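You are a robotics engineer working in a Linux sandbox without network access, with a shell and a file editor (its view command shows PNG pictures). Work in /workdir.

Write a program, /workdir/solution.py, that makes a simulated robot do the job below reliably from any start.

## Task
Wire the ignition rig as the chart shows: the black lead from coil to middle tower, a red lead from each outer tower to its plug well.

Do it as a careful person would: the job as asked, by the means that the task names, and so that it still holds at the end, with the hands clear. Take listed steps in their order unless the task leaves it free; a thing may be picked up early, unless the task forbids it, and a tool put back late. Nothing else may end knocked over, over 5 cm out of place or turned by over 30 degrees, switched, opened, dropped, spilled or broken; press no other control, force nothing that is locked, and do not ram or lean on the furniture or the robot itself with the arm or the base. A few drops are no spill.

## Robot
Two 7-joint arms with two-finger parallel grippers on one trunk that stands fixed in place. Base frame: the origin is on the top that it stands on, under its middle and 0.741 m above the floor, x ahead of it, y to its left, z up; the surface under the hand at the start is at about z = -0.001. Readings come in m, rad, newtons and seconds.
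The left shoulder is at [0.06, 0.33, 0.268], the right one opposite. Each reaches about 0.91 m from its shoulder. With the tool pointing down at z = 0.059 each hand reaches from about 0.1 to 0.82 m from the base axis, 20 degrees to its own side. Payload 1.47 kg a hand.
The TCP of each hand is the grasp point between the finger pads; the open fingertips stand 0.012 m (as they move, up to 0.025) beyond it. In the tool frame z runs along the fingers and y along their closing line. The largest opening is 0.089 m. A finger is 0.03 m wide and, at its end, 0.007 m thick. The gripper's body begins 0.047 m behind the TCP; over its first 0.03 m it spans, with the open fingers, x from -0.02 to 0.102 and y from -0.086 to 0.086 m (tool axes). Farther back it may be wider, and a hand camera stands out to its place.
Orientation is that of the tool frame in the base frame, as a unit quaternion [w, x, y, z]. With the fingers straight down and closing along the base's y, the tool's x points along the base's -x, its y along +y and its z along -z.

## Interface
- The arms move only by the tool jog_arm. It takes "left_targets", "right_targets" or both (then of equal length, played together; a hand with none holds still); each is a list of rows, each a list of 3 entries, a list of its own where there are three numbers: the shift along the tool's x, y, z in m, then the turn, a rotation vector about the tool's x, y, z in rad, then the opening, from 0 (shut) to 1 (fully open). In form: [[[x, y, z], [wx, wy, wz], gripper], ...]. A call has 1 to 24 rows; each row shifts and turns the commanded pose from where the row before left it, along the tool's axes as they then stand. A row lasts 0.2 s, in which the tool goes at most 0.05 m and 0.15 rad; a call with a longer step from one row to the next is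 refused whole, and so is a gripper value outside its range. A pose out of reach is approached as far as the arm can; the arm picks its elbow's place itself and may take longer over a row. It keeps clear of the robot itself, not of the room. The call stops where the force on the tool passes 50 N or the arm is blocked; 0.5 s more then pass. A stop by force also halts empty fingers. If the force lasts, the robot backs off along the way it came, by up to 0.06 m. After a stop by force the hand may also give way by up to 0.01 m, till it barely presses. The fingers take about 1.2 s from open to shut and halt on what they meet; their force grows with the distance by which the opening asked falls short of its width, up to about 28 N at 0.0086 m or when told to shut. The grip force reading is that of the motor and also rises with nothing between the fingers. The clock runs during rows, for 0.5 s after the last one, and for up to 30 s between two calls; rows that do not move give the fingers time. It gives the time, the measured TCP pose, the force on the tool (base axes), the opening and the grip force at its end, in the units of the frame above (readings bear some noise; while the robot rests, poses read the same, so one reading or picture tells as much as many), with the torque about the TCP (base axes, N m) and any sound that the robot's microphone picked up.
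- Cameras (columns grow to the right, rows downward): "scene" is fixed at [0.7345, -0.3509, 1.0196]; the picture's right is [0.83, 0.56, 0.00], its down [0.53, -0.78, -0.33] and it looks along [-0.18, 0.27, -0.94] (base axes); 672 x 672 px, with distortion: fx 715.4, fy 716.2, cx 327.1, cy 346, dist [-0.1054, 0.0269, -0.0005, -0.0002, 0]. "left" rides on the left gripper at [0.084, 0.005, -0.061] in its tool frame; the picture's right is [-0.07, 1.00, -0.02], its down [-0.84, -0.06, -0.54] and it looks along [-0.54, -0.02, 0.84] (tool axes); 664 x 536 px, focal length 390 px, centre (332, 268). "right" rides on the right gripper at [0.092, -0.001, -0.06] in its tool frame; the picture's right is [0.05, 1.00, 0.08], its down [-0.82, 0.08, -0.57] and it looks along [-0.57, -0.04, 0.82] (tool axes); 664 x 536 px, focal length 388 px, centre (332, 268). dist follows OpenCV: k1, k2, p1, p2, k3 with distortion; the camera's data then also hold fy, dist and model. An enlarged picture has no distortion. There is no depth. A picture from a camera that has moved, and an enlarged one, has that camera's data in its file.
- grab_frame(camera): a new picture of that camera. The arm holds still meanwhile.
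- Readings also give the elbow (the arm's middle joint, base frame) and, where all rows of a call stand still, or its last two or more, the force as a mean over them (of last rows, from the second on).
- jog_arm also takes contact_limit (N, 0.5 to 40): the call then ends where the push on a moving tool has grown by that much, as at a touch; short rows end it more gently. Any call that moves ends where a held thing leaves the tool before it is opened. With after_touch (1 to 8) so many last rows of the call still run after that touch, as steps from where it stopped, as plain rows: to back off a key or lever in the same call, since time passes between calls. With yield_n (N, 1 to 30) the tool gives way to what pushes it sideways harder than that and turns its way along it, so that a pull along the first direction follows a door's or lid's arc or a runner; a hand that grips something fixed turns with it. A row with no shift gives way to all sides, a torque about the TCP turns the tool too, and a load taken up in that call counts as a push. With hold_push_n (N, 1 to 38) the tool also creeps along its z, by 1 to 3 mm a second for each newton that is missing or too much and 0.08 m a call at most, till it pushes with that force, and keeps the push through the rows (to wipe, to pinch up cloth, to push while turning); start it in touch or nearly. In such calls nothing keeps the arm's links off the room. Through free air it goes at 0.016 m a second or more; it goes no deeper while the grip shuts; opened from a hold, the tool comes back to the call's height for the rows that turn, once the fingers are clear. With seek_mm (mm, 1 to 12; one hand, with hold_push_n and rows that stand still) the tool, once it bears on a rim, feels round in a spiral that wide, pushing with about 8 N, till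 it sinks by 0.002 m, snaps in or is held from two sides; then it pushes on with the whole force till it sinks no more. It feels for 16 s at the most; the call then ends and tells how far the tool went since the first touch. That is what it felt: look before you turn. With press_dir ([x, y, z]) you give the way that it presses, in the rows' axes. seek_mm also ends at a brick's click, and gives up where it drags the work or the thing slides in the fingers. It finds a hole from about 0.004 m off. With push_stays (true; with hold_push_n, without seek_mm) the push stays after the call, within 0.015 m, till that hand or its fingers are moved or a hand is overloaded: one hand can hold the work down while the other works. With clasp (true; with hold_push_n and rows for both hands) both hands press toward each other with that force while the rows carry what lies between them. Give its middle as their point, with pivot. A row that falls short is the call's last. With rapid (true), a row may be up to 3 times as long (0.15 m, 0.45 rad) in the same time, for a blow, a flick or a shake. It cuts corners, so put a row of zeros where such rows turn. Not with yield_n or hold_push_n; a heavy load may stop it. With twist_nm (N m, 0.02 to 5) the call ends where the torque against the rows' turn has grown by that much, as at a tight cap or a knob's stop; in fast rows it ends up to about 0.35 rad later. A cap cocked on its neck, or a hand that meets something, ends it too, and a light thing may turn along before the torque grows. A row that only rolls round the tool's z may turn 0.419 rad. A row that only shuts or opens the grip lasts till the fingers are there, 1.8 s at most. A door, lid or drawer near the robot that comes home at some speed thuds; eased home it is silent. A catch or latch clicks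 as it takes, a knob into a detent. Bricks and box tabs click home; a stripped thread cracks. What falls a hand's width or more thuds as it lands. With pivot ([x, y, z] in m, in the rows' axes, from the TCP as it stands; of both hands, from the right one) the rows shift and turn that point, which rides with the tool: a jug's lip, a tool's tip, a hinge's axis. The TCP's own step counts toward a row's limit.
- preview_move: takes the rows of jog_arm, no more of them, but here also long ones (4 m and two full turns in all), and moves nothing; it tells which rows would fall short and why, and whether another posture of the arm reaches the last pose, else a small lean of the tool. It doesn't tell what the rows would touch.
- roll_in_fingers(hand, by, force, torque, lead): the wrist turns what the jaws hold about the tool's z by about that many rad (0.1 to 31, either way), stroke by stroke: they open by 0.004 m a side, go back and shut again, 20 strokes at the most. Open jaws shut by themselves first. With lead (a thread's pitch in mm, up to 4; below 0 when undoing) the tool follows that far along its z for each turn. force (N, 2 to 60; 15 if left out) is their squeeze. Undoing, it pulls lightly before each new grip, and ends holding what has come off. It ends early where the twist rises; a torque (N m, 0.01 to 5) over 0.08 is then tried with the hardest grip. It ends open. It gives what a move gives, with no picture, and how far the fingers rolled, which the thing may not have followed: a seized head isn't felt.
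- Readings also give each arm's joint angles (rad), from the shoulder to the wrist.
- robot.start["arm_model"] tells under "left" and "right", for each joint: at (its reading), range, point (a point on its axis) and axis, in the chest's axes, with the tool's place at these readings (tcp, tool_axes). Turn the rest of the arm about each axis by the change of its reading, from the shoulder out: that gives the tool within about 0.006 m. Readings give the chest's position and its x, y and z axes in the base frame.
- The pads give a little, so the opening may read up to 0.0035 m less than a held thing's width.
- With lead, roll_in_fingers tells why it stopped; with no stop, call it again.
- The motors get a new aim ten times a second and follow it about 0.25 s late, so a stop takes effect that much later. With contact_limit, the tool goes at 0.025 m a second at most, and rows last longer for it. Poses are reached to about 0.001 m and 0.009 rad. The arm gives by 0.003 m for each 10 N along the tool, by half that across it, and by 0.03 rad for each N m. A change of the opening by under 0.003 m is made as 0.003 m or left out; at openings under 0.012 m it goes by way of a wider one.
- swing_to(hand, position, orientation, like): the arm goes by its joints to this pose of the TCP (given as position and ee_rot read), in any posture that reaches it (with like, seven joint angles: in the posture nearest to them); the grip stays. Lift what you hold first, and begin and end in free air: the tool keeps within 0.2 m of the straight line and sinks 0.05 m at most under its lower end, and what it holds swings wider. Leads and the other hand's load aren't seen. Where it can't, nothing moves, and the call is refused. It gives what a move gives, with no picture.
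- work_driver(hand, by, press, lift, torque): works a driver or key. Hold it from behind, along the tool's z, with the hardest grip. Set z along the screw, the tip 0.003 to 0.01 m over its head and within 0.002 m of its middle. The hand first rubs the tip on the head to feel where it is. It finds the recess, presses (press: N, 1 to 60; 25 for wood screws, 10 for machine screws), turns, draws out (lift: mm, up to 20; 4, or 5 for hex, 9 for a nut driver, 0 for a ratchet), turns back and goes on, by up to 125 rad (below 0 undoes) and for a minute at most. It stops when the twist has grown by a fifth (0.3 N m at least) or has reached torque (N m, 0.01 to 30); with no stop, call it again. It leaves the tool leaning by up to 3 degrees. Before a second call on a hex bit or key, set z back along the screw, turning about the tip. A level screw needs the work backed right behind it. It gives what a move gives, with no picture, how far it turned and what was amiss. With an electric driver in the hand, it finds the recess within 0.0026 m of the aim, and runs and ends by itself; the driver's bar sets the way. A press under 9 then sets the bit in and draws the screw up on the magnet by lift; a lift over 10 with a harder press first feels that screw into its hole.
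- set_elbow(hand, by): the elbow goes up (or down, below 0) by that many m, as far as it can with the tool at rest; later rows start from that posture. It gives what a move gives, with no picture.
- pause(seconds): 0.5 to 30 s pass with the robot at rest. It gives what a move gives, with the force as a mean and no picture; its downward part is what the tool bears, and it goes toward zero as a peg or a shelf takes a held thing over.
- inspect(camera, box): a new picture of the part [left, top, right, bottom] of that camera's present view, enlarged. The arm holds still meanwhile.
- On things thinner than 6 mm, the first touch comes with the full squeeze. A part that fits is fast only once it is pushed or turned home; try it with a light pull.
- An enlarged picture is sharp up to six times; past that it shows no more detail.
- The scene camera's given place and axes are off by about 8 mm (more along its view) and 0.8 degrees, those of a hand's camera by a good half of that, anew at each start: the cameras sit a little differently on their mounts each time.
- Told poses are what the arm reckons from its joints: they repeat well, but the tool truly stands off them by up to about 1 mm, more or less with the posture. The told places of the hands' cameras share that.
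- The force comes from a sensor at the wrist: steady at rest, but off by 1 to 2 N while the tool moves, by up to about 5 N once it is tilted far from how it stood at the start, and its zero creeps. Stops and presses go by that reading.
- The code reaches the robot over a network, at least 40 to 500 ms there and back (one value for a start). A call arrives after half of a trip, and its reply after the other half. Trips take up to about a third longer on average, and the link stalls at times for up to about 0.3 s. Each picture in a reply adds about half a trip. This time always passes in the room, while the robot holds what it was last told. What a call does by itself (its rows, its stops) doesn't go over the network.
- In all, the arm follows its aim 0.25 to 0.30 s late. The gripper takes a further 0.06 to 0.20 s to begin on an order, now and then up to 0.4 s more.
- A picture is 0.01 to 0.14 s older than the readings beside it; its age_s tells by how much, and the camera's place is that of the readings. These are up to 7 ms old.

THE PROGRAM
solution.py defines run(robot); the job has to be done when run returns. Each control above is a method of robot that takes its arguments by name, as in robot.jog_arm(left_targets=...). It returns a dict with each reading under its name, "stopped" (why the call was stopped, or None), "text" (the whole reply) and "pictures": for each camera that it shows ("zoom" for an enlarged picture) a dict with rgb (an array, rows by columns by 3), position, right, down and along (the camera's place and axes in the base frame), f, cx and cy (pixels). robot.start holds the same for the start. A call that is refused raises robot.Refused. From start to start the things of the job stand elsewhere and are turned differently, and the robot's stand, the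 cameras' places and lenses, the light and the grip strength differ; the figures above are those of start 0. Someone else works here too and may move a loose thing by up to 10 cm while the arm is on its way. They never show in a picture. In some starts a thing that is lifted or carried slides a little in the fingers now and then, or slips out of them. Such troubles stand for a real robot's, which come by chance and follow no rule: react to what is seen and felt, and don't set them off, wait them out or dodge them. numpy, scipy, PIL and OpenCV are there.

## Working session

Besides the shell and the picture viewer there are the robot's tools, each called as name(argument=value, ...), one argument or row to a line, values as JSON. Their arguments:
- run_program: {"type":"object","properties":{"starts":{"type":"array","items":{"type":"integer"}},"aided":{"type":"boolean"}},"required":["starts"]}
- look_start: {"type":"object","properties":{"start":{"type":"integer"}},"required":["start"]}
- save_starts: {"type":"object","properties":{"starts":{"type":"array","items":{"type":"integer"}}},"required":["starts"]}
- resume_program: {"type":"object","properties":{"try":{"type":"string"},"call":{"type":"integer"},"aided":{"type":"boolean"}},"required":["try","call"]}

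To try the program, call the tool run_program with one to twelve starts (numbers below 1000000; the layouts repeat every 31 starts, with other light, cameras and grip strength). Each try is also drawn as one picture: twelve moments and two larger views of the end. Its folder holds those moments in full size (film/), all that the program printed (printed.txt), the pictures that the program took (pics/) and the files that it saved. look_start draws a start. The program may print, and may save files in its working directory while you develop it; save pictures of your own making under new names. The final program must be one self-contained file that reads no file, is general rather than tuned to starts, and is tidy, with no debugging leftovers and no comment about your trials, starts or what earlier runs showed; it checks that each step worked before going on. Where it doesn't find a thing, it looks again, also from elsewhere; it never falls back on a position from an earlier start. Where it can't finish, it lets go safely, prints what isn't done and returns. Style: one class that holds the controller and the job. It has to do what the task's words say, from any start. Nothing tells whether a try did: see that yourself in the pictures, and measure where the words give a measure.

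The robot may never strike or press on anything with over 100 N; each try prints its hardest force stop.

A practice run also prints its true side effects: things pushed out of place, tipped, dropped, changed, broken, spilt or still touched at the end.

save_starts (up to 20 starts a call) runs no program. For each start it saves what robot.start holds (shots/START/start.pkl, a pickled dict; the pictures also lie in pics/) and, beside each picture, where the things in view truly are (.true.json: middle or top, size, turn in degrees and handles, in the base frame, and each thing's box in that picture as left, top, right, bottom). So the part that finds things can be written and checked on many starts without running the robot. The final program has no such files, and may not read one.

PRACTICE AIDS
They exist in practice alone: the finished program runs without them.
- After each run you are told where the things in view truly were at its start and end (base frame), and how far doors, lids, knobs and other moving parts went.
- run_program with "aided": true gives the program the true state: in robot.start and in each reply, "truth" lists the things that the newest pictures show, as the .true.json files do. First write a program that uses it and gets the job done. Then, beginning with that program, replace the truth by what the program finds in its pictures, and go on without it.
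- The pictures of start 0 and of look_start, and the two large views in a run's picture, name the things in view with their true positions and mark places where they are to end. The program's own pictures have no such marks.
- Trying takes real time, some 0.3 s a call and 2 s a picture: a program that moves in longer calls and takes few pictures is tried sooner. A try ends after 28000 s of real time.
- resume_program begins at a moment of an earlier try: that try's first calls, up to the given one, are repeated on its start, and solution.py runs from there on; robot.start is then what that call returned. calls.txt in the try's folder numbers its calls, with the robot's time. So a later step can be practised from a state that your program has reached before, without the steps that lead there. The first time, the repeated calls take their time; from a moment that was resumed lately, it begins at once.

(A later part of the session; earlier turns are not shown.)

```bash
cd /workdir && cat src/30_rig.py src/35_chart.py
```

```text
    # ---------------------------------------------------------------- finding the rig

    def spot_rig(self, views):
        """Place the rig roughly, where a red disc lies on a blue plate in the views laid flat."""
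        cell = 0.005
        x, y = np.meshgrid(np.arange(0, 1.1, cell), np.arange(-0.8, 0.8, cell))
        plate_plane, cap_plane = (np.dstack([x, y, np.full_like(x, z)]) for z in (0.012, 0.075))
        blue = red = 0
        for view in views:
            r, g, b = cv2.split(np.log(cv2.GaussianBlur(np.float32(view.rgb), (0, 0), 1.2) + 8))
            blue += self.sample(np.clip((b - r - 0.05) / 0.5, 0, 1), self.project(view, plate_plane)[0])
            red += self.sample(np.clip((r - g - abs(g - b) - 0.1) / 0.4, 0, 1),
                               self.project(view, cap_plane)[0])

        def contrast(image, inside, outside):
            kernel = np.float32(inside / inside.sum() - outside / outside.sum())
            return np.maximum(cv2.filter2D(image, -1, kernel, borderType=cv2.BORDER_CONSTANT), 0)

        around = np.dstack(np.meshgrid(*[np.arange(-70, 71) * cell] * 2, [0.0]))
        from_cap, cap_x = length(around), SOCKETS["middle"][0]
        cap = contrast(red, from_cap < 0.044, (from_cap > 0.055) & (from_cap < 0.075))
        best = -1.0
        for yaw in np.radians(np.arange(0, 360, 2)):
            along, across, _ = np.moveaxis(around @ turn(yaw * UP) + [cap_x, 0, 0], -1, 0)
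            plate, cover = (np.maximum(abs(along - a) - half_x, abs(across) - half_y)
                            for a, half_x, half_y, _ in RIG_BOXES)
            score = cap * contrast(blue, (plate < 0) & (cover > 0) & (from_cap > 0.047),
                                   (plate > 0) & (plate < 0.03))
            if score.max() > best:
                best, self.rig_axes = score.max(), turn(yaw * UP)
                middle = np.array([x.flat[score.argmax()], y.flat[score.argmax()], 0.0])
                self.rig_origin = middle - cap_x * self.rig_axes[:, 0]

    def find_holes(self, view, wells):
        """Pixels of what looks like a plug well's dark hole, or like a tower's bright rim."""
        cell, half = 0.0004, 18
        x, y = np.meshgrid(np.arange(-0.26, 0.26, cell), np.arange(-0.09, 0.09, cell))
        plane = self.from_rig(np.dstack([x, y, np.full_like(x, SOCKETS["1" if wells else "A"][2])]))
        pixels = np.float32(self.project(view, plane)[0])
        flat = cv2.GaussianBlur(self.sample(np.float32(view.rgb[..., 1]), pixels), (0, 0), 0.8)
        radius = np.hypot(*np.mgrid[-half:half + 1, -half:half + 1]) * cell
        pattern = (radius > 0.0037) & (wells | (radius < 0.0047))
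        match = cv2.matchTemplate(flat, cv2.GaussianBlur(np.float32(pattern), (0, 0), 1.3),
                                  cv2.TM_CCOEFF_NORMED)
        match = np.pad(match, half)
        holes = []
        for row, col in np.argwhere((match > 0.5) & (match == cv2.dilate(match, np.ones((25, 25))))):
            weight = np.maximum(match[row - 2:row + 3, col - 2:col + 3] - 0.85 * match[row, col], 0)
            holes.append(np.tensordot(weight, pixels[row - 2:row + 3, col - 2:col + 3]) / weight.sum())
        holes = np.reshape(holes, (-1, 2))
        return holes[self.in_picture(view, holes, 12)]

    def match_sockets(self, view):
        """Name the holes in a view by fitting the rig's whole pattern to them."""
        steps = np.arange(-0.04, 0.041, 0.004)
        trials = np.array([*itertools.product(steps, steps, steps[4:-4:2], np.arange(-0.1, 0.101, 0.02))])
        points = np.array([*SOCKETS.values()]) @ turn(trials[:, 3:] * UP) + trials[:, None, :3]
        pixels, depth = self.project(view, self.from_rig(points))
        holes = {wells: self.find_holes(view, wells) for wells in (False, True)}
        gaps = np.stack([self.cloud_distance(holes[name.isdigit()], pixels[:, k], 100.0)
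                         for k, name in enumerate(SOCKETS)], 1) * depth / view.focal[0]
        best = (np.minimum(gaps, 0.006) ** 2).sum(1).argmin()
        return {name: min(holes[name.isdigit()], key=lambda hole: length(hole - pixels[best, k]))
                for k, name in enumerate(SOCKETS) if gaps[best, k] < 0.0045}

    def calibrate(self):
        """Fit the rig's place and the hand camera's seat to the sockets, seen from five sides."""
        self.mount_error.pop(self.hand, None)
        sightings = []

        def residuals(x):
            return np.concatenate([x[4:] * np.repeat([100, 60], 3)] + [
                self.project(self.corrected(view, x[4:]), x[:3] + turn(x[3] * UP) @ SOCKETS[name])[0]
                - pixel for view, name, pixel in sightings])

        for eye in [(0, 0, 0.30), (0.14, 0, 0.22), (0, 0.15, 0.21), (-0.15, 0, 0.21), (0, -0.15, 0.21)]:
            target = self.from_rig((0.02, 0.0, 0.08))
            view = self.look(target, target + eye)
            found = self.match_sockets(view) if view else {}
            if len(found) >= 6:
                sightings += [(view, name, pixel) for name, pixel in found.items()]
                guess = np.r_[self.rig_origin, bearing(self.rig_axes[:, 0]), np.zeros(6)]
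                fit = least_squares(residuals, guess, loss="soft_l1", x_scale=0.01)
                self.rig_origin, self.rig_axes = fit.x[:3], turn(fit.x[3] * UP)
                if self.hand not in self.grey:
                    self.take_grey(view)
        if len(sightings) < 24 or np.median(np.abs(fit.fun)) > 1.0:
            return False
        self.mount_error[self.hand] = fit.x[4:]
        return True

    def find_rig(self):
        """Find the rig and take the arm on its side for the work; the other one is parked."""
        views = [self.as_view(picture) for picture in self.robot.start["pictures"].values()]
        for reach in (0.45, 0.6, 0.3):
            self.spot_rig(views)
            self.hand, worker = HANDS if self.rig_origin[1] < 0 else HANDS[::-1]
            self.park()
            self.hand = worker
            self.set_grip(OPEN)
            if (self.wiring or self.read_chart()) and self.calibrate():
                return
            self.park()
            views = []
            for self.hand, side in zip(HANDS, (0.25, -0.25)):
                views.append(self.look(np.array([reach + 0.1, side, 0.0]), np.array([reach, side, 0.5])))
                self.park()
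            views.append(self.as_view(self.call("grab_frame", camera="scene")["pictures"]["scene"]))
            views = [view for view in views if view]
        raise RuntimeError("the rig was not found" if self.wiring else "the chart could not be read")

    def follow_rig(self):
        """Take the rig's frame along if the survey shows the edges of its plate elsewhere."""
        _, half_x, half_y, top = RIG_BOXES[0]
        outward = np.repeat(level(np.arange(4) * np.pi / 2), 40, axis=0)
        along = np.cross(UP, outward) * np.tile(np.linspace(-0.9, 0.9, 40), 4)[:, None]
        rim = (outward + along) * [half_x, half_y, 0]
        known = np.r_[self.rig_origin, bearing(self.rig_axes[:, 0])]
        self.spot_rig(self.views)
        best = [known, np.r_[self.rig_origin[:2], known[2], bearing(self.rig_axes[:, 0])]] * 200
        for gap in (0.008, 0.004, 0.002, 0.001, 0.001):
            trials = self.random.normal(best, gap * np.array([0.5, 0.5, 0, 2.5]), (400, 4))
            contrast = np.zeros(len(trials))
            for view, way in itertools.product(self.views, (-1, 1)):
                is_far = ((self.to_rig(view.origin) - rim) * outward).sum(1, keepdims=True) < 0
                points = (rim + top * is_far * UP + way * gap * outward) @ turn(-trials[:, 3:] * UP)
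                pixels = self.project(view, points + trials[:, None, :3])[0]
                contrast += way * self.sample(view.smooth, pixels)[..., 0].sum(1)
            best = trials[contrast.argmax()]
        if length((best - known)[:2]) + 0.2 * abs(wrapped(best[3] - known[3])) < 0.0025:
            best = known
        self.rig_origin, self.rig_axes = best[:3], turn(best[3] * UP)

    # ---------------------------------------------------------------- the chart

    @staticmethod
    def on_chart(marks, middle, yaw):
        """Where marks on the sheet are, for one or many places of its disc and turns of its stand."""
        return marks @ SHEET_AXES @ turn(np.multiply.outer(-yaw, UP)) + middle[..., None, :]

    def spot_chart(self, view):
        """The place and turn at which the chart's print fits a view, or None; arms keep clear of it."""
        green = cv2.GaussianBlur(np.log(np.float32(view.rgb[..., 1]) + 20), (0, 0), 1.5)
        ink = cv2.morphologyEx(green, cv2.MORPH_BLACKHAT, np.ones((121, 121)))
        ink = np.dstack([ink, self.past_fingers(view)])
        low, high = [0, 0, 0.13, -4], [*green.shape[::-1], 0.16, 4]  # the disc's pixel and height; yaw
        trials = self.random.uniform(low, high, (80000, 4))
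        for spread, kept in [(8, 400), (5, 100), (3, 30), (2, 10), (1, 8), (0.6, 6), (0.3, 6), (0, 1)]:
            marks = self.random.uniform(*SHEET, (150 + 2000000 // len(trials), 2))
            wanted = sum(dark * (length(excess(abs(marks - (u, v)), (half_u, half_v))) <= radius)
                         for u, v, half_u, half_v, radius, dark in CHART_PRINT)
            rays = self.rays(view, trials[:, :2])
            middles = view.origin + rays * (trials[:, 2:3] - view.origin[2]) / np.minimum(rays[:, 2:], -0.2)
            match = []
            for batch in np.array_split(np.arange(len(trials)), 20):
                points = self.on_chart(marks, middles[batch], trials[batch, 3])
                seen, clear = np.moveaxis(self.sample(ink, self.project(view, points)[0]), -1, 0)
                seen -= np.average(seen, 1, clear + 1e-6)[:, None]
                match += [*unit(seen * clear) @ unit(wanted - wanted.mean())]
            trials = np.repeat(trials[np.argsort(match)[-kept:]], 30, axis=0)
            trials = self.random.normal(trials, spread * np.array([1, 1, 0.002, 0.015])).clip(low, high)
        if max(match) < 0.56:
            return None
        stand = middles[np.argmax(match)], trials[0, 3]
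        sheet = self.on_chart(np.array([*itertools.product(*np.linspace(*SHEET, 14).T)]), *stand)
        self.chart = np.linspace(sheet, sheet * [1, 1, 0], 6).reshape(-1, 3)
        return stand

    def match_figures(self, view, stand):
        """How like each figure in the chart's red line is to each well's number in its drawing."""
        def patch(mark, cell):
            points = self.on_chart(mark + cell * np.mgrid[-36:37, -34:35].T, *stand)
            return self.sample(np.float32(view.rgb[..., 1]), self.project(view, points)[0])

        def cropped(image):
            ink = cv2.GaussianBlur(excess(0.7 * np.median(image), image), (0, 0), 10)
            col, row = cv2.minMaxLoc(ink[17:-17, 12:-12])[3]
            return image[row:row + 35, col:col + 25]

        numbers = [cropped(patch(mark, 0.00062)) for mark in WELL_NUMBERS]
        return np.array([[cv2.matchTemplate(patch(mark, 0.0005), number, cv2.TM_CCOEFF_NORMED).max()
                          for number in numbers] for mark in RED_FIGURES])

    def read_chart(self):
        """Find the chart, and read from close by which well belongs to each outer tower."""
        around = self.from_rig((0.0, 0.38, 0.1))
        for yaw in np.radians([0, -90, 90, -20, 20, 180, -45, 45, 0]) + bearing(self.rig_axes[:, 0]):
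            ahead = level(yaw + np.pi / 2)
            view = self.look(around + 0.15 * ahead, around - 0.3 * ahead + 0.4 * UP, level(yaw))
            stand = view and self.spot_chart(view)
            if stand:
                middle = self.on_chart(np.array(WELL_NUMBERS + RED_FIGURES), *stand)[2:].mean(0)
                view = self.look(middle, middle + 0.32 * (UP - level(stand[1] + np.pi / 2)), level(stand[1]))
                stand = view and self.spot_chart(view)
            if stand:
                match = self.match_figures(view, stand)
                if len(set(match.argmax(1))) == 4 and match.max(1).min() > 0.6:
                    wells = dict(zip("ABCD", map(str, match.argmax(1) + 1)))
                    self.wiring = [("black", "coil", "middle")]
                    self.wiring += [("red", tower, wells[tower]) for tower in "DABC"]  # far side first
                    return True
        return False
```

```bash
cd /workdir && cat src/40_boots.py src/50_leads.py
```

```text
    # ---------------------------------------------------------------- finding boots

    def take_grey(self, view):
        board = self.from_rig([*itertools.product(np.linspace(-0.3, 0.3, 60), (-0.072, 0.08, 0.11), [0])])
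        pixels = self.project(view, board)[0]
        self.grey[self.hand] = np.median(self.sample(view.rgb, pixels[self.in_picture(view, pixels)]), 0)

    def add_tints(self, view):
        """Give a fresh view its maps of how red, black and brassy it is, and where it can see."""
        view.smooth = cv2.GaussianBlur(np.float32(view.rgb * (160 / self.grey[self.hand])), (0, 0), 0.7)
        r, g, b = cv2.split(np.log(view.smooth + 10))
        red = r - g - 0.6 * excess(g, b)
        black = np.log(190) - np.max([r, g, b], axis=0) - 2 * excess(abs(r - b), 0.12)
        brass = g - b - excess(r - g, 0.5)
        view.tints = np.float32(np.dstack([red, black, brass, self.past_fingers(view)])).clip(0)
        return view

    def open_views(self, views, point):
        """The views that show a point, with neither the rig nor a finger in the way."""
        steps = np.arange(0.016, 0.16, 0.008)[:, None]
        return [view for view in views if self.sample(view.tints, self.project(view, point)[0])[3] > 0.99
                and self.rig_distance(point + steps * unit(view.origin - point)).min() > 0]

    @staticmethod
    def outline(view, face, axis):
        """Points on a boot's outline as seen in a view, their outward directions and weights."""
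        toward = unit(view.origin - face)
        side = unit(np.cross(axis, toward))
        facing = np.sum(axis * toward, axis=-1, keepdims=True)
        frame = np.stack([axis, side, -np.sign(facing) * np.cross(side, axis)], axis=-2)
        broadside = np.sqrt(excess(1, facing ** 2))
        covered = ON_PIN & (OUTLINE[:, 0] * broadside < -facing * BARREL_RADIUS)
        covered |= AT_PIN_FOOT & (OUTLINE[:, 2] * facing > 0)
        weight = ~covered * np.clip(2.5 * broadside - 0.7, 0.05, 1)
        return face[..., None, :] + OUTLINE[:, :3] @ frame, OUTLINE[:, 3:5] @ frame[..., :2, :], weight

    def likeness(self, views, colour, faces, axes, gap):
        """How well boots in these poses stand out in the views: their bodies, and their pins."""
        sums = weights = 0
        for view in views:
            points, outward, weight = self.outline(view, faces, axes)
            inner, outer = (self.sample(view.tints, self.project(view, points + way * gap * outward)[0])
                            for way in (-1, 1))
            step = inner - outer
            step = np.where(ON_PIN, step[..., 2] / 0.35, step[..., COLOURS.index(colour)] / 0.5)
            weight = weight * (inner[..., 3] * outer[..., 3] > 0.99)
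            sums += weight * np.tanh(step)
            weights += weight
        return np.array([sums[:, part].sum(1) / (weights[:, part].sum(1) + 3) for part in (~ON_PIN, ON_PIN)])

    def match_boot(self, views, colour, faces, axes, gaps=(0.003, 0.0025, 0.002, 0.0015, 0.0015)):
        """The best of these poses, bettered by drawing new ones round the best few."""
        for gap in gaps:
            body, pin = self.likeness(views, colour, faces, axes, gap)
            best = np.argsort(-2 * body - pin)[:12]
            boot = Record(colour=colour, face=faces[best[0]], axis=axes[best[0]],
                          body=body[best[0]], pin=pin[best[0]], tied=None)
            elite = np.hstack([faces, axes])[best]
            drawn = elite[0] + self.random.normal(0, 0.3, (200, len(best))) @ (elite - elite.mean(0))
            drawn[0] = elite[0]
            faces, axes = drawn[:, :3], unit(drawn[:, 3:])
        return boot

    def find_edges(self, view, colour, face, axis, reach):
        """For each point of the outline the nearest strong edge, and a weighted normal to it."""
        points, outward, weight = self.outline(view, face, axis)
        pixels, depth = self.project(view, points)
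        normals = unit(self.project(view, points + 0.001 * outward)[0] - pixels)
        span = max(reach * view.focal[0] / depth.mean(), 2.0)
        offsets = np.linspace(-1, 1, 41)
        lines = pixels[:, None] + span * offsets[:, None] * normals[:, None]
        inner, outer = (lines + way * max(0.8, span / 8) * normals[:, None] for way in (-1, 1))
        step = self.sample(view.tints, inner) - self.sample(view.tints, outer)
        step = np.where(ON_PIN[:, None], step[..., 2], step[..., COLOURS.index(colour)])
        strength = length(self.sample(view.smooth, inner) - self.sample(view.smooth, outer))
        strength *= (1 - 0.4 * offsets ** 2) * np.clip(0.4 + 20 * step, 0.2, 1)
        peak = excess(strength, 0.7 * strength.max(1, keepdims=True)) + 1e-9
        peak *= abs(offsets - offsets[strength.argmax(1), None]) < 0.4
        edges = (peak[..., None] * lines).sum(1) / peak.sum(1, keepdims=True)
        clear = self.sample(view.tints, lines)[..., 3].min(1) > 0.99
        weight = weight * clear * np.tanh(strength.max(1) / 12) * np.where(AT_PIN_TIP, 0.2, 0.5)
        return edges, normals / (0.2 * span), weight

    @staticmethod
    def posed(boot, change):
        return boot.face + change[..., :3], unit(boot.axis + change[..., 3:])

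    def refine_boot(self, views, boot, freedom, guess=0.0, reaches=(0.002, 0.001, 0.0005, 0.0003)):
        """Fit the outline to the edges. Each row of freedom is a likely shift and tilt of the boot."""
        def residuals(x):
            parts = [x]
            for view, (edges, normals, weight) in zip(views, found):
                pixels = self.project(view, self.outline(view, *self.posed(boot, x @ freedom))[0])[0]
                off = ((pixels - edges) * normals).sum(1)
                parts.append(weight * off / np.sqrt(1 + off ** 2 / 4))
            return np.concatenate(parts)

        x = guess + np.zeros(len(freedom))
        face, axis = self.posed(boot, x @ freedom)
        for reach in reaches:
            found = [self.find_edges(view, boot.colour, face, axis, reach) for view in views]
            x = least_squares(residuals, x, method="lm", ftol=1e-4).x
            face, axis = self.posed(boot, x @ freedom)
        body, pin = self.likeness(views, boot.colour, face[None], axis[None], 0.0015)[:, 0]
        return Record(**{**vars(boot), "face": face, "axis": axis, "body": body, "pin": pin})

    def thick_spots(self, views, colour):
        """Places off the rig where the views agree on something of a barrel's colour and girth."""
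        cells = np.mgrid[-0.48:0.48:0.004, -0.28:0.40:0.004, 0.0005:0.19:0.004].reshape(3, -1).T
        cells, girths = self.from_rig(cells), np.array([3, 4, 5, 6, 8, 10, 13])
        votes = seen = 0
        for view in views:
            tint = view.tints[..., COLOURS.index(colour)]
            cores = np.array([cv2.dilate(cv2.erode(tint, disc(girth)), disc(girth // 3))
                              - cv2.morphologyEx(tint, cv2.MORPH_OPEN, disc(3 * girth)) for girth in girths])
            pixels, depth = self.project(view, cells)
            clear = self.sample(view.tints[..., 3], pixels) > 0.99
            col, row = (pixels * clear[:, None]).round().astype(int).T
            scale = np.searchsorted(girths[1:], 0.0058 * view.focal[0] / depth)
            votes += clear * np.clip(cores[scale, row, col] / 0.5, 0, 1)
            seen += clear
        score = votes / np.maximum(seen + 0.5, 2.5)
        cells, score = cells[score > 0.4], score[score > 0.4]
        score *= self.rig_distance(cells) > 0.005
        spots = []
        while len(spots) < 30 and score.any():
            spots.append(cells[score.argmax()])
            score *= length(cells - spots[-1]) > 0.016
        return spots

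    def find_boots(self, views, colour):
        """The boots of a colour that are in no socket, the plainest first."""
        axes = np.repeat(all_round(250), 4, axis=0)
        ahead = np.tile([0.006, 0.012, 0.018, 0.024], 250)[:, None]
        found, boots = [], []
        for spot in self.thick_spots(views, colour):
            open_views = self.open_views(views, spot)
            if len(open_views) > 1:
                faces = spot + ahead * axes + self.random.normal(0, 0.001, axes.shape)
                boot = self.match_boot(open_views, colour, faces, axes)
                if boot.body > 0.35:
                    found.append(self.refine_boot(open_views, boot, ANY_WAY))
        for boot in sorted(found, key=lambda boot: -2 * boot.body - boot.pin):
            middle = self.middle(boot)
            to_others = np.reshape([self.middle(other) - middle for other in boots], (-1, 3))
            seen_alone = sum((length(np.cross(unit(view.origin - middle), to_others)) > 0.012).all()
                             for view in self.open_views(views, middle))
            if boot.body > 0.3 and seen_alone > 1 and self.rig_distance(middle) > 0.004:
                boots.append(boot)
        return boots

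    @staticmethod
    def is_plain(boot):
        return boot.pin > 0.15 and 2 * boot.body + boot.pin > 1.5

    @staticmethod
    def middle(boot):
        return boot.face - BARREL_LENGTH / 2 * boot.axis

    def gauge(self, grip, colour):
        """Measure how the boot sits between the fingers."""
        place, axes = self.pose()
        held = axes @ grip.axes
        meant = Record(colour=colour, face=place + axes @ grip.face, axis=held[:, 2])
        view = self.add_tints(self.picture(meant.face - 0.008 * meant.axis, 0.075))
        view.tints[..., 3] = 1
        freedom = np.hstack([IN_FINGERS[:, :3] @ held.T, IN_FINGERS[:, 3:] @ held.T])
        guess = np.zeros(len(freedom))
        for gap, spread in ((0.0015, 1.0), (0.0006, 0.4), (0.0003, 0.2)):
            drawn = self.random.normal(guess, spread, (1500, len(guess)))
            likeness = self.likeness([view], colour, *self.posed(meant, drawn @ freedom), gap)
            guess = drawn[(70 * likeness.sum(0) - length(drawn) ** 2).argmax()]
        boot = self.refine_boot([view], meant, freedom, guess, (0.0007, 0.0004, 0.0003))
        tilted = turn(turn_between(meant.axis, boot.axis)) @ held
        return Record(face=axes.T @ (boot.face - place), axes=axes.T @ tilted, body=boot.body, pin=boot.pin)

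    # ---------------------------------------------------------------- telling the leads apart

    def survey(self, eyes, target=None):
        """Add views from these places in the rig's frame: of a point there, or of the whole board."""
        for x, y, z in eyes:
            aim = (0.3 * x, 0.05 + 0.2 * y, 0.08) if target is None else target
            view = self.look(self.from_rig(aim), self.from_rig((x, y, z)), self.rig_axes[:, 0])
            if view:
                self.views.append(self.add_tints(view))

    def look_round(self, boot):
        target = self.to_rig(boot.face)
        sides = bearing(boot.axis @ self.rig_axes) + np.arange(4) * np.pi / 2
        self.survey(target + 0.22 * (level(sides) + UP), target)

    def shows(self, boot):
        return any(self.likeness([view], boot.colour, boot.face[None], boot.axis[None], 0.002)[0, 0] > 0.22
                   for view in self.views)

    def take_stock(self):
        """Look the board over afresh: the rig may have moved, and a boot may have come out."""
        self.views = []
        self.survey(SURVEYS[0])
        if len(self.views) < 3:
            self.survey(SURVEYS[1])
        if len(self.views) < 3:
            raise RuntimeError("the hand's camera could not be brought over the board")
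        self.follow_rig()
        for name in list(self.plugged):
            if not self.shows(self.seated(name)):
                self.look_round(self.seated(name))
            if not self.shows(self.seated(name)):
                del self.plugged[name]
                self.arches.pop(name, None)

    def seek_ends(self, colour, tied):
        """Look for the boots that may be plugged next, from more and more places."""
        for eyes in ([], SURVEYS[1]):
            self.survey(eyes)
            boots = self.find_boots(self.views, colour)
            ends = self.free_ends(boots, colour, tied)
            for doubtful in [boot for boot in boots if not self.is_plain(boot)][:2]:
                if not ends:
                    self.look_round(doubtful)
                    ends = self.free_ends(self.find_boots(self.views, colour), colour, tied)
            if ends:
                return ends
        return []

    def seated(self, name):
        return Record(colour=self.plugged[name], face=self.socket(name), axis=-UP)

    @staticmethod
    def arch(first, second):
        """Points along the bow in which a cable stands between two boots."""
        t = np.linspace(0, 1, 36)[:, None]
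        handle = np.linspace(0.02, 0.4, 40)[:, None, None]
        a, b = (boot.face - BOOT_LENGTH * boot.axis for boot in (first, second))
        bows = (a + (b - a) * t ** 2 * (3 - 2 * t)
                - 3 * handle * t * (1 - t) * ((1 - t) * first.axis + t * second.axis))
        return bows[abs(length(np.diff(bows, axis=1)).sum(1) - CABLE_LENGTH[first.colour]).argmin()]

    def free_ends(self, boots, colour, tied):
        """Of these boots the end of the lead in socket tied, or else the ends of the loose leads."""
        count = (2 if colour == "black" else 8) - list(self.plugged.values()).count(colour)
        boots = single = [boot for boot in boots if self.is_plain(boot)][:count]
        span = CABLE_LENGTH[colour] + 2 * BOOT_LENGTH - 0.007

        def crook(pair):
            a, b = pair
            line = a.face - b.face
            return abs(length(line) - span) / 0.1 + length(a.axis - unit(line)) + length(b.axis + unit(line))

        def neck_height(boot):
            return self.to_rig(boot.face - BOOT_LENGTH * boot.axis)[2]

        for boot in boots:  # a lead that lies astray is taken first, so that the rest can be told apart
            in_socket = min(length(boot.face - self.socket(name)) for name in SOCKETS) < PIN_LENGTH
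            boot.tied, boot.urgency = tied, 0 if tied else 4 + 12 * in_socket
            boot.other_end = self.socket(tied) if tied else boot.face - span * unit(boot.axis * [1, 1, 0])
        while len(single) > 1:
            a, b = min(itertools.combinations(single, 2), key=crook)
            if crook((a, b)) < 0.9:
                a.urgency = b.urgency = 0
            elif tied:
                break
            a.other_end, b.other_end = b.face, a.face
            single = [boot for boot in single if boot is not a and boot is not b]
        if not tied:
            self.loose = np.reshape([boot.face for boot in boots], (-1, 3))
            return boots
        single = sorted((boot for boot in single if length(boot.face - boot.other_end) < span),
                        key=lambda boot: 3 * neck_height(boot) + self.cloud_distance(self.loose, boot.face[None], 0.1))
        return [boot for boot in single[-1:] if neck_height(boot) > 0.022 or len(boots) == count]

    def lies_flat(self, boot):
        return abs(self.to_rig(self.middle(boot))[2] - BARREL_RADIUS) < 0.003 and abs(boot.axis[2]) < 0.12

    def confirm(self, boot):
        """The boot as a close look shows it, or None if it is no longer there."""
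        view = self.add_tints(self.picture(self.middle(boot), 0.11))
        drawn = self.random.normal(0, 0.5, (600, 6)) @ ANY_WAY
        near = self.match_boot([view], boot.colour, boot.face + drawn[:, :3], unit(boot.axis + drawn[:, 3:]))
        if 2 * near.body + near.pin < 1.0:
            return None
        sight = unit(boot.face - view.origin)
        near.face += sight * ((boot.face - near.face) @ sight)
        near.axis = unit(near.axis + sight * ((boot.axis - near.axis) @ sight))
        near = self.refine_boot([view] + self.open_views(self.views, self.middle(boot)), near, ANY_WAY)
        if self.lies_flat(near):
            near.face[2], near.axis = self.rig_origin[2] + BARREL_RADIUS, unit(near.axis * [1, 1, 0])
            near = self.refine_boot([view], near, ANY_WAY[[0, 1, 3, 4]])
        return near if length(self.middle(near) - self.middle(boot)) < 0.008 else None
```

```bash
cd /workdir && cat src/60_plan.py src/70_act.py src/80_job.py
```

```text
    # ---------------------------------------------------------------- planning

    @staticmethod
    def grip(lean, depth, ahead):
        """A held boot in the tool frame: its face, and its axes (toward the hand, across, pin)."""
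        axes = turn(np.multiply.outer(np.pi / 2 - lean, [0, 1, 0]))
        toward, pin = axes[..., 0], axes[..., 2]
        beside_tower = excess(FINGER_WIDTH * np.sin(lean), depth + 0.007)
        ahead = np.maximum(ahead, 0.003 - beside_tower / np.tan(lean))
        face = (toward * (toward @ FINGER_CORNER + depth)[..., None]
                + pin * (pin @ abs(FINGER_CORNER) + ahead)[..., None])
        x, _, z = np.moveaxis(face - np.multiply.outer(np.linspace(0, BARREL_LENGTH), pin), -1, 0)
        between_pads = np.mean((abs(x) < abs(FINGER_CORNER[0])) & (z < FINGER_CORNER[2]), axis=0)
        return Record(face=face, axes=axes, cost=6 * (1 - between_pads) ** 2 + 500 * excess(0.007, depth))

    @staticmethod
    def tool_pose(grip, face, axes):
        """The tool's pose that gives a held boot this face and these axes."""
        tool = axes @ np.swapaxes(grip.axes, -1, -2)
        return face - (tool @ grip.face[..., None])[..., 0], tool

    @staticmethod
    def upright(side):
        """The axes of a boot that is held pin down with the hand at this bearing from it."""
        return turn(np.multiply.outer(side, UP)) @ np.diag([1.0, -1.0, -1.0])

    def shoulder(self):
        return self.forward(self.reading("joint angles")[None])[2][0, 1]

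    def pose_cost(self, place, axes, own=None):
        """The cost of a pose at a boot, with the way in along the fingers and the arm's reach."""
        x, y, z = np.einsum("...i,...ij->j...", self.shoulder() - place, axes)
        to_wrist = np.hypot(np.hypot(x, y) - 0.076, z + 0.247)
        return (self.hand_crowding(place, axes, own) + 40 * excess(abs(to_wrist - 0.41), 0.18)
                + self.hand_crowding(place - 0.5 * STAND_OFF * axes[..., 2], axes, own) / 2
                + self.hand_crowding(place - STAND_OFF * axes[..., 2], axes, own) / 2)

    def side_cost(self, side):
        """Once a red lead stands, the hand keeps to the side of the rig on which the leads lie."""
        return 20.0 * ("red" in self.plugged.values()) * ((level(side) @ self.rig_axes)[..., 1] < 0.35)

    def cable_cost(self, lead, end, faces, swing, side):
        """What carries do to a lead: a cost, and where its other end is at each step."""
        spans = CABLE_LENGTH[lead.colour] + 2 * BOOT_LENGTH - 0.12 * swing
        if lead.tied:
            gaps = faces - end[:, None]
            cost = (100 * excess(length(gaps), spans - 0.05) + 10 * excess(0.1, length(gaps[..., :2]))).sum(1)
            return cost, faces - gaps
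        ends = []
        for face, span, swung in zip(faces.transpose(1, 0, 2), spans.T, swing.T):
            gap = (face - end) * [1, 1, 0]
            most = np.sqrt(np.maximum(span ** 2 - (face - end)[:, 2] ** 2, 0.1 ** 2))
            kept = np.clip(length(gap), np.minimum(0.17 + 0.45 * excess(0.7, swung), most), most)
            end = end + gap - unit(gap) * kept[:, None]
            ends.append(end)
        cost = 15 * excess(length(gap), 0.24) + 30 * excess(faces[..., 2].max(1), 0.17)
        # The short lead's end leaves the board, and may go round with the hand.
        for landing in [end, faces[:, -1] - 0.2 * level(side)][:2 if lead.colour == "black" else 1]:
            x, y, _ = self.to_rig(landing).T
            cost += (25 * excess(0.15, y) + 15 * excess(abs(x), 0.18)
                     + 15 * excess(abs(length((landing - self.shoulder())[:, :2]) - 0.53), 0.13))
        if self.plugged:  # a cable must not be led round the standing ones
            x, y, _ = np.moveaxis(self.to_rig(faces), -1, 0)
            cost += 60 * (excess(x, x[:, -1:] + 0.04) * (y < 0)).max(1)
        return cost, np.stack(ends, 1)

    def drafts(self, choices, count):
        """Random plans, each a row of numbers, round the grips that suit both ends of the carry."""
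        rolls = np.radians(np.r_[np.arange(-180, 180, 15), -6, 6])
        sides = np.radians(np.arange(0, 360, 15)) + bearing(self.rig_axes[:, 0])
        grips = self.grip(*GRIPS.T[..., None])
        put = {name: self.pose_cost(*self.tool_pose(grips, self.socket(name), self.upright(sides)), boot.tied)
               for boot, name in choices}
        costs = []
        for boot, name in choices:
            held = turn(turn_between(-UP, boot.axis)) @ self.upright(bearing(boot.axis) + rolls)
            take = self.pose_cost(*self.tool_pose(grips, boot.face, held)) + grips.cost
            costs.append(take[:, :, None] + put[name][:, None] + self.side_cost(sides) - boot.urgency)
        odds = np.exp((np.min(costs) - np.ravel(costs)) / 1.5)
        drafts = []
        for drawn in self.random.choice(len(odds), count, p=odds / odds.sum()):
            which, grip, roll, side = np.unravel_index(drawn, np.shape(costs))
            boot, goal = choices[which][0], self.socket(choices[which][1])
            haul, rise = self.random.uniform([-0.14, 0.045], [0.0 if boot.tied else 0.16, 0.1])
            first = boot.face + haul * unit(boot.face - boot.other_end) + self.random.normal(0, 0.02, 3)
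            ways = np.array([first, (first + goal) / 2 + self.random.normal(0, 0.06, 3)])
            ways[:, 2] = max(goal[2] + rise, boot.face[2] + 0.025)
            turned = np.sort(self.random.uniform(0, [1.5, 1.2], (2, 2)), axis=0)
            drafts.append([which, *GRIPS[grip], rolls[roll], sides[side], rise,
                           *np.hstack([ways, turned]).flat, *self.random.uniform(SEED_LOW, SEED_HIGH)])
        return np.array(drafts)

    def unfold(self, choices, drafts, refused):
        """The poses and postures that drafts stand for, and their costs."""
        drafts = np.clip(drafts, DRAFT[:, 0], DRAFT[:, 1])
        lead, (roll, side, rise) = choices[0][0], drafts[:, 4:7].T
        which = drafts[:, 0].astype(int)
        face, axis, end, goal = np.stack([(boot.face, boot.axis, boot.other_end, self.socket(name))
                                          for boot, name in choices], 1)[:, which]
        keys = np.zeros((len(drafts), 7, 5))
        keys[:, :2, :3] = np.stack([face, face + 0.025 * UP], 1)
        keys[:, 2:4], keys[:, 4:, 3:] = drafts[:, 7:17].reshape(-1, 2, 5), 1
        keys[:, 4:, :3] = np.stack([goal + 0.04 * level(side) + np.outer(rise, UP), goal + HOVER * UP, goal], 1)
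        faces, (swing, share) = ROUTE_STEPS @ keys[..., :3], (ROUTE_STEPS @ keys[..., 3:]).transpose(2, 0, 1)
        cost, ends = self.cable_cost(lead, end, faces, swing, side)
        cost -= np.array([boot.urgency for boot, _ in choices])[which]
        cable = np.unwrap(bearing(ends - faces))

        # The hand spins about the boot the way that never takes it across the boot's own cable.
        first = (bearing(axis) + roll - cable[:, 0]) % (2 * np.pi)
        swept = cable - cable[:, :1]
        spin = share * ((side - cable[:, -1]) % (2 * np.pi) - first + swept[:, -1])[:, None]
        cost += 5 * excess(abs(first[:, None] + spin - swept - np.pi).max(1), 1.6) ** 2
        cost += 0.08 * (spin - 2 * swept)[:, -1] ** 2
        held = (turn(spin[..., None] * UP) @ turn((1 - swing[..., None]) * turn_between(-UP, axis)[:, None])
                @ self.upright(bearing(axis) + roll)[:, None])
        grip = self.grip(*drafts[:, 1:4].T[..., None])
        places, axes = self.tool_pose(grip, faces, held)
        body = faces[:, 3:-3, None] + held[:, 3:-3, None, :, 2] * np.linspace(0.008, -0.1, 7)[:, None]
        strides = length(np.diff([faces, places - 0.2 * axes[..., 2], places + 0.1 * axes[..., 0]], axis=2))
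        cost += (grip.cost[:, 0] + self.side_cost(side) + (strides + 100 * excess(strides, 0.065)).sum((0, 2))
                 + self.pose_cost(places[:, 0], axes[:, 0])
                 + self.pose_cost(places[:, -1] - 0.002 * UP, axes[:, -1], lead.tied)
                 + self.hand_crowding(places[:, 2:-3], axes[:, 2:-3], lead.tied, 0.015).max(1)
                 + self.hand_crowding(places[:, -3:-1], axes[:, -3:-1], lead.tied).max(1)
                 + self.crowding(body, BARREL_RADIUS, 0.015, lead.tied).max(1))

        ready, miss = self.solve(drafts[:, 17:], places[:, 0] - STAND_OFF * axes[:, 0, :, 2], axes[:, 0], 16)
        drafts[:, 17:] = ready
        postures, misses = self.track(ready, places, axes)
        flat = postures.reshape(-1, 7)
        toil = (self.strain(flat) + self.crowding(*self.arm_balls(flat), 0.04, lead.tied)).reshape(misses.shape)
        cost += (toil.max(1) + toil[:, -1] + 6 * excess(abs(np.diff(postures, axis=1)).max((1, 2)), 0.45)
                 + 300 * np.sqrt(excess(np.maximum(miss, misses.max(1)), 0.001)))
        for other in refused:
            cost += 10 * (abs(postures - other.postures).max((1, 2)) < 0.7)
        return Record(draft=drafts, cost=cost, places=places, axes=axes, ready=ready, postures=postures,
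                      side=side, landing=ends[:, -1])

    def plan(self, choices, refused=()):
        """The best way to do one of the (boot, socket) choices, unlike those that the arm refused.

        The best of many random drafts are varied, and fewer of them kept from round to round."""
        plans = self.unfold(choices, self.drafts(choices, 1000), refused)
        drafts, costs = plans.draft, plans.cost
        for kept in (80, 80, 60, 40, 40, 24, 24, 12, 12, 12, 6, 6, 6, 3, 3, 3):
            drafts = drafts[np.argsort(costs)[:kept], None]
            shape = (kept, 240 // kept, len(DRAFT))
            change = DRAFT[:, 2] * self.random.normal(size=shape) * (self.random.random(shape) < 0.25)
            change[:, 0] = 0
            plans = self.unfold(choices, (drafts + change).reshape(240, -1), refused)
            best = plans.cost.reshape(kept, -1).argmin(1) + shape[1] * np.arange(kept)
            drafts, costs = plans.draft[best], plans.cost[best]
        plan = Record(**{key: value[plans.cost.argmin()] for key, value in vars(plans).items()})
        plan.boot, plan.socket = choices[int(plan.draft[0])]
        plan.grip = self.grip(*plan.draft[1:4])
        return plan

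    # ---------------------------------------------------------------- handling a boot

    def holds_boot(self):
        return 0.0135 < self.reading("grip_width") < 0.0195 and self.opening[self.hand] == SHUT

    def reach_for(self, choices):
        """Go to the start of a good plan that the arm agrees to follow; give that plan, or None."""
        plans, refused = [], []
        for bearable in (10, 12, 16, 22, 30):
            plans = sorted(plans + [self.plan(choices, refused)], key=lambda plan: plan.cost)
            if plans[0].cost < bearable:
                plan = plans.pop(0)
                if self.travel(plan.ready) and self.can_follow([*zip(plan.places, plan.axes)]):
                    return plan
                refused.append(plan)
        return None

    def pick(self, plan):
        """Look at the boot once more from close by, and grip it where it is now."""
        boot = self.confirm(plan.boot)
        if boot is None:
            return False
        held = turn(turn_between(plan.boot.axis, boot.axis)) @ plan.axes[0] @ plan.grip.axes
        place, axes = self.tool_pose(plan.grip, boot.face, held)
        opening = self.opening[self.hand] = NARROW if self.lies_flat(boot) else WIDE
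        self.follow([(place - 0.025 * axes[:, 2], axes)], pace=0.015)
        for _ in range(3):
            self.follow([(place, axes)], pace=0.005, contact_limit=6)
            if 0.0015 < length(self.pose()[0] - place) < 0.008:
                self.opening[self.hand] += 0.008  # a finger rests on the next lead: push that aside
                self.follow([(place, axes)], pace=0.001)
            if length(self.pose()[0] - place) < 0.0025:
                self.set_grip(SHUT)
                return self.holds_boot()
            self.set_grip(opening + 0.012)
            self.set_grip(opening)
        return False

    def carry(self, plan):
        poses = [*zip(plan.places, plan.axes)]
        return all(self.follow(part, pace=0.025) and self.holds_boot()
                   for part in (poses[1:6], poses[6:-1]))

    def press(self, grip, goal):
        """Push the held boot down step by step, giving way sideways, and take the load off again.

        Tell whether it clicked, and how high over the socket its face came to stand."""
        (start, axes), rest = self.pose(), self.reading("contact_force")
        shift, aim = (ON_RIM - 0.0015 - (start + axes @ grip.face - goal)[2]) * UP, start
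        for _ in range(24):
            reply = self.jog([(axes.T @ shift / 2, np.zeros(3))] * 2 + [STILL])
            aim = aim + shift
            place, load = self.pose()[0], self.reading("contact_force") - rest
            height = (place + axes @ grip.face - goal)[2]
            clicked = "snap" in str(reply.get("heard"))
            spare = (RIM_PUSH if height > ON_RIM else FULL_PUSH) - load[2]
            if clicked or reply["stopped"] or spare < 0 or height < -0.006:
                break
            shift = np.clip(np.r_[load[:2], -spare - 3] / STIFFNESS, [-0.002, -0.002, -0.004], 0.002)
        if not reply["stopped"]:
            self.jog([(axes.T @ (place - aim) / 3, np.zeros(3))] * 3 + [STILL])
        return clicked, height

    def plug(self, plan):
        """Set the pin in its socket, feeling round for the hole if need be, and press it home."""
        goal, upright = self.socket(plan.socket), self.upright(plan.side)
        misses = jams = 0
        while misses < len(PROBES) and jams < 3 and self.holds_boot():
            grip = self.gauge(plan.grip, plan.boot.colour)
            radius, way = PROBES[misses]
            place, axes = self.tool_pose(grip, goal + radius * level(plan.side + way), upright)
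            room = self.clearance(*self.hand_balls(place, axes))[0].min()
            if grip.body < 0.35 or grip.pin < 0.2 or room < -0.004:
                break
            self.follow([(place + rise * UP, axes) for rise in (HOVER - 0.003, PIN_LENGTH + 0.003)], 0.008)
            clicked, height = self.press(grip, goal)
            if clicked:
                return True
            place, axes = self.pose()
            self.follow([(place + (HOVER - height) * UP, axes)], pace=0.005)
            misses += height > ON_RIM
            jams += not ON_RIM < height < PIN_LENGTH + 0.003
        return False

    def put_back(self, plan):
        """Go back along the carry from wherever it ended, and lay the boot down if it is held."""
        reached = length(plan.places[:-1] - self.pose()[0]).argmin()
        poses = [*zip(plan.places, plan.axes)][reached:0:-1]
        if poses and self.opening[self.hand] == SHUT and self.reading("grip_width") > 0.003:
            self.follow(poses + [(plan.places[0] + 0.008 * UP, plan.axes[0])], pace=0.025)
        self.let_go()

    def let_go(self, aside=0.0):
        """Open the fingers and draw the hand back along them, then aside from the rig's length."""
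        self.set_grip(OPEN)
        place, axes = self.pose()
        back = 0.005 * UP - STAND_OFF * axes[:, 2]
        aside = aside * np.sign(self.to_rig(place + 3 * back)[1]) * self.rig_axes[:, 1]
        self.follow([(place + back, axes), (place + 1.7 * back + aside, axes)], pace=0.018)

    # ---------------------------------------------------------------- the job

    def plug_one_end(self, colour, *ends):
        """Make one attempt at the next end of a lead, a red one's tower first; tell whether it clicked."""
        tied = next((name for name in ends if name in self.plugged), None)
        names = [name for name in ends if name != tied][:2 if colour == "black" else 1]
        boots = self.seek_ends(colour, tied)
        if tied and boots:
            self.arches[tied] = self.arch(self.seated(tied), boots[0])
        plan = boots and self.reach_for([*itertools.product(boots, names)])
        if not plan:
            return False
        if not (self.pick(plan) and self.carry(plan) and self.plug(plan)):
            self.put_back(plan)
            return False
        self.let_go(aside=0.06)
        self.plugged[plan.socket] = colour
        other = self.seated(tied) if tied else Record(face=plan.landing, axis=-UP)
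        self.arches[tied or plan.socket] = self.arch(self.seated(plan.socket), other)
        return True

    def open_leads(self):
        return [lead for lead in self.wiring if not set(lead[1:]) <= set(self.plugged)]

    def wire(self):
        self.find_rig()
        failures = 0
        for _ in range(40):
            self.take_stock()
            if not self.open_leads():
                return
            failures = 0 if self.plug_one_end(*self.open_leads()[0]) else failures + 1
            if failures == 7:
                break
        raise RuntimeError("too many attempts failed")

    def work(self):
        """Do the job, or as much of it as can be done, and end with the hands clear."""
        try:
            self.wire()
            print("Wired:", ", ".join(f"{first} to {second}" for _, first, second in self.wiring))
        except (RuntimeError, self.robot.Refused) as trouble:
            left = [f"the {colour} lead from {first} to {second}" for colour, first, second in self.open_leads()]
            print(f"Not done: {', '.join(left) or 'the wiring'} ({trouble}).")
            if self.opening[self.hand] == SHUT:
                self.let_go()
        self.park()


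def run(robot):
    IgnitionJob(robot).work()
```

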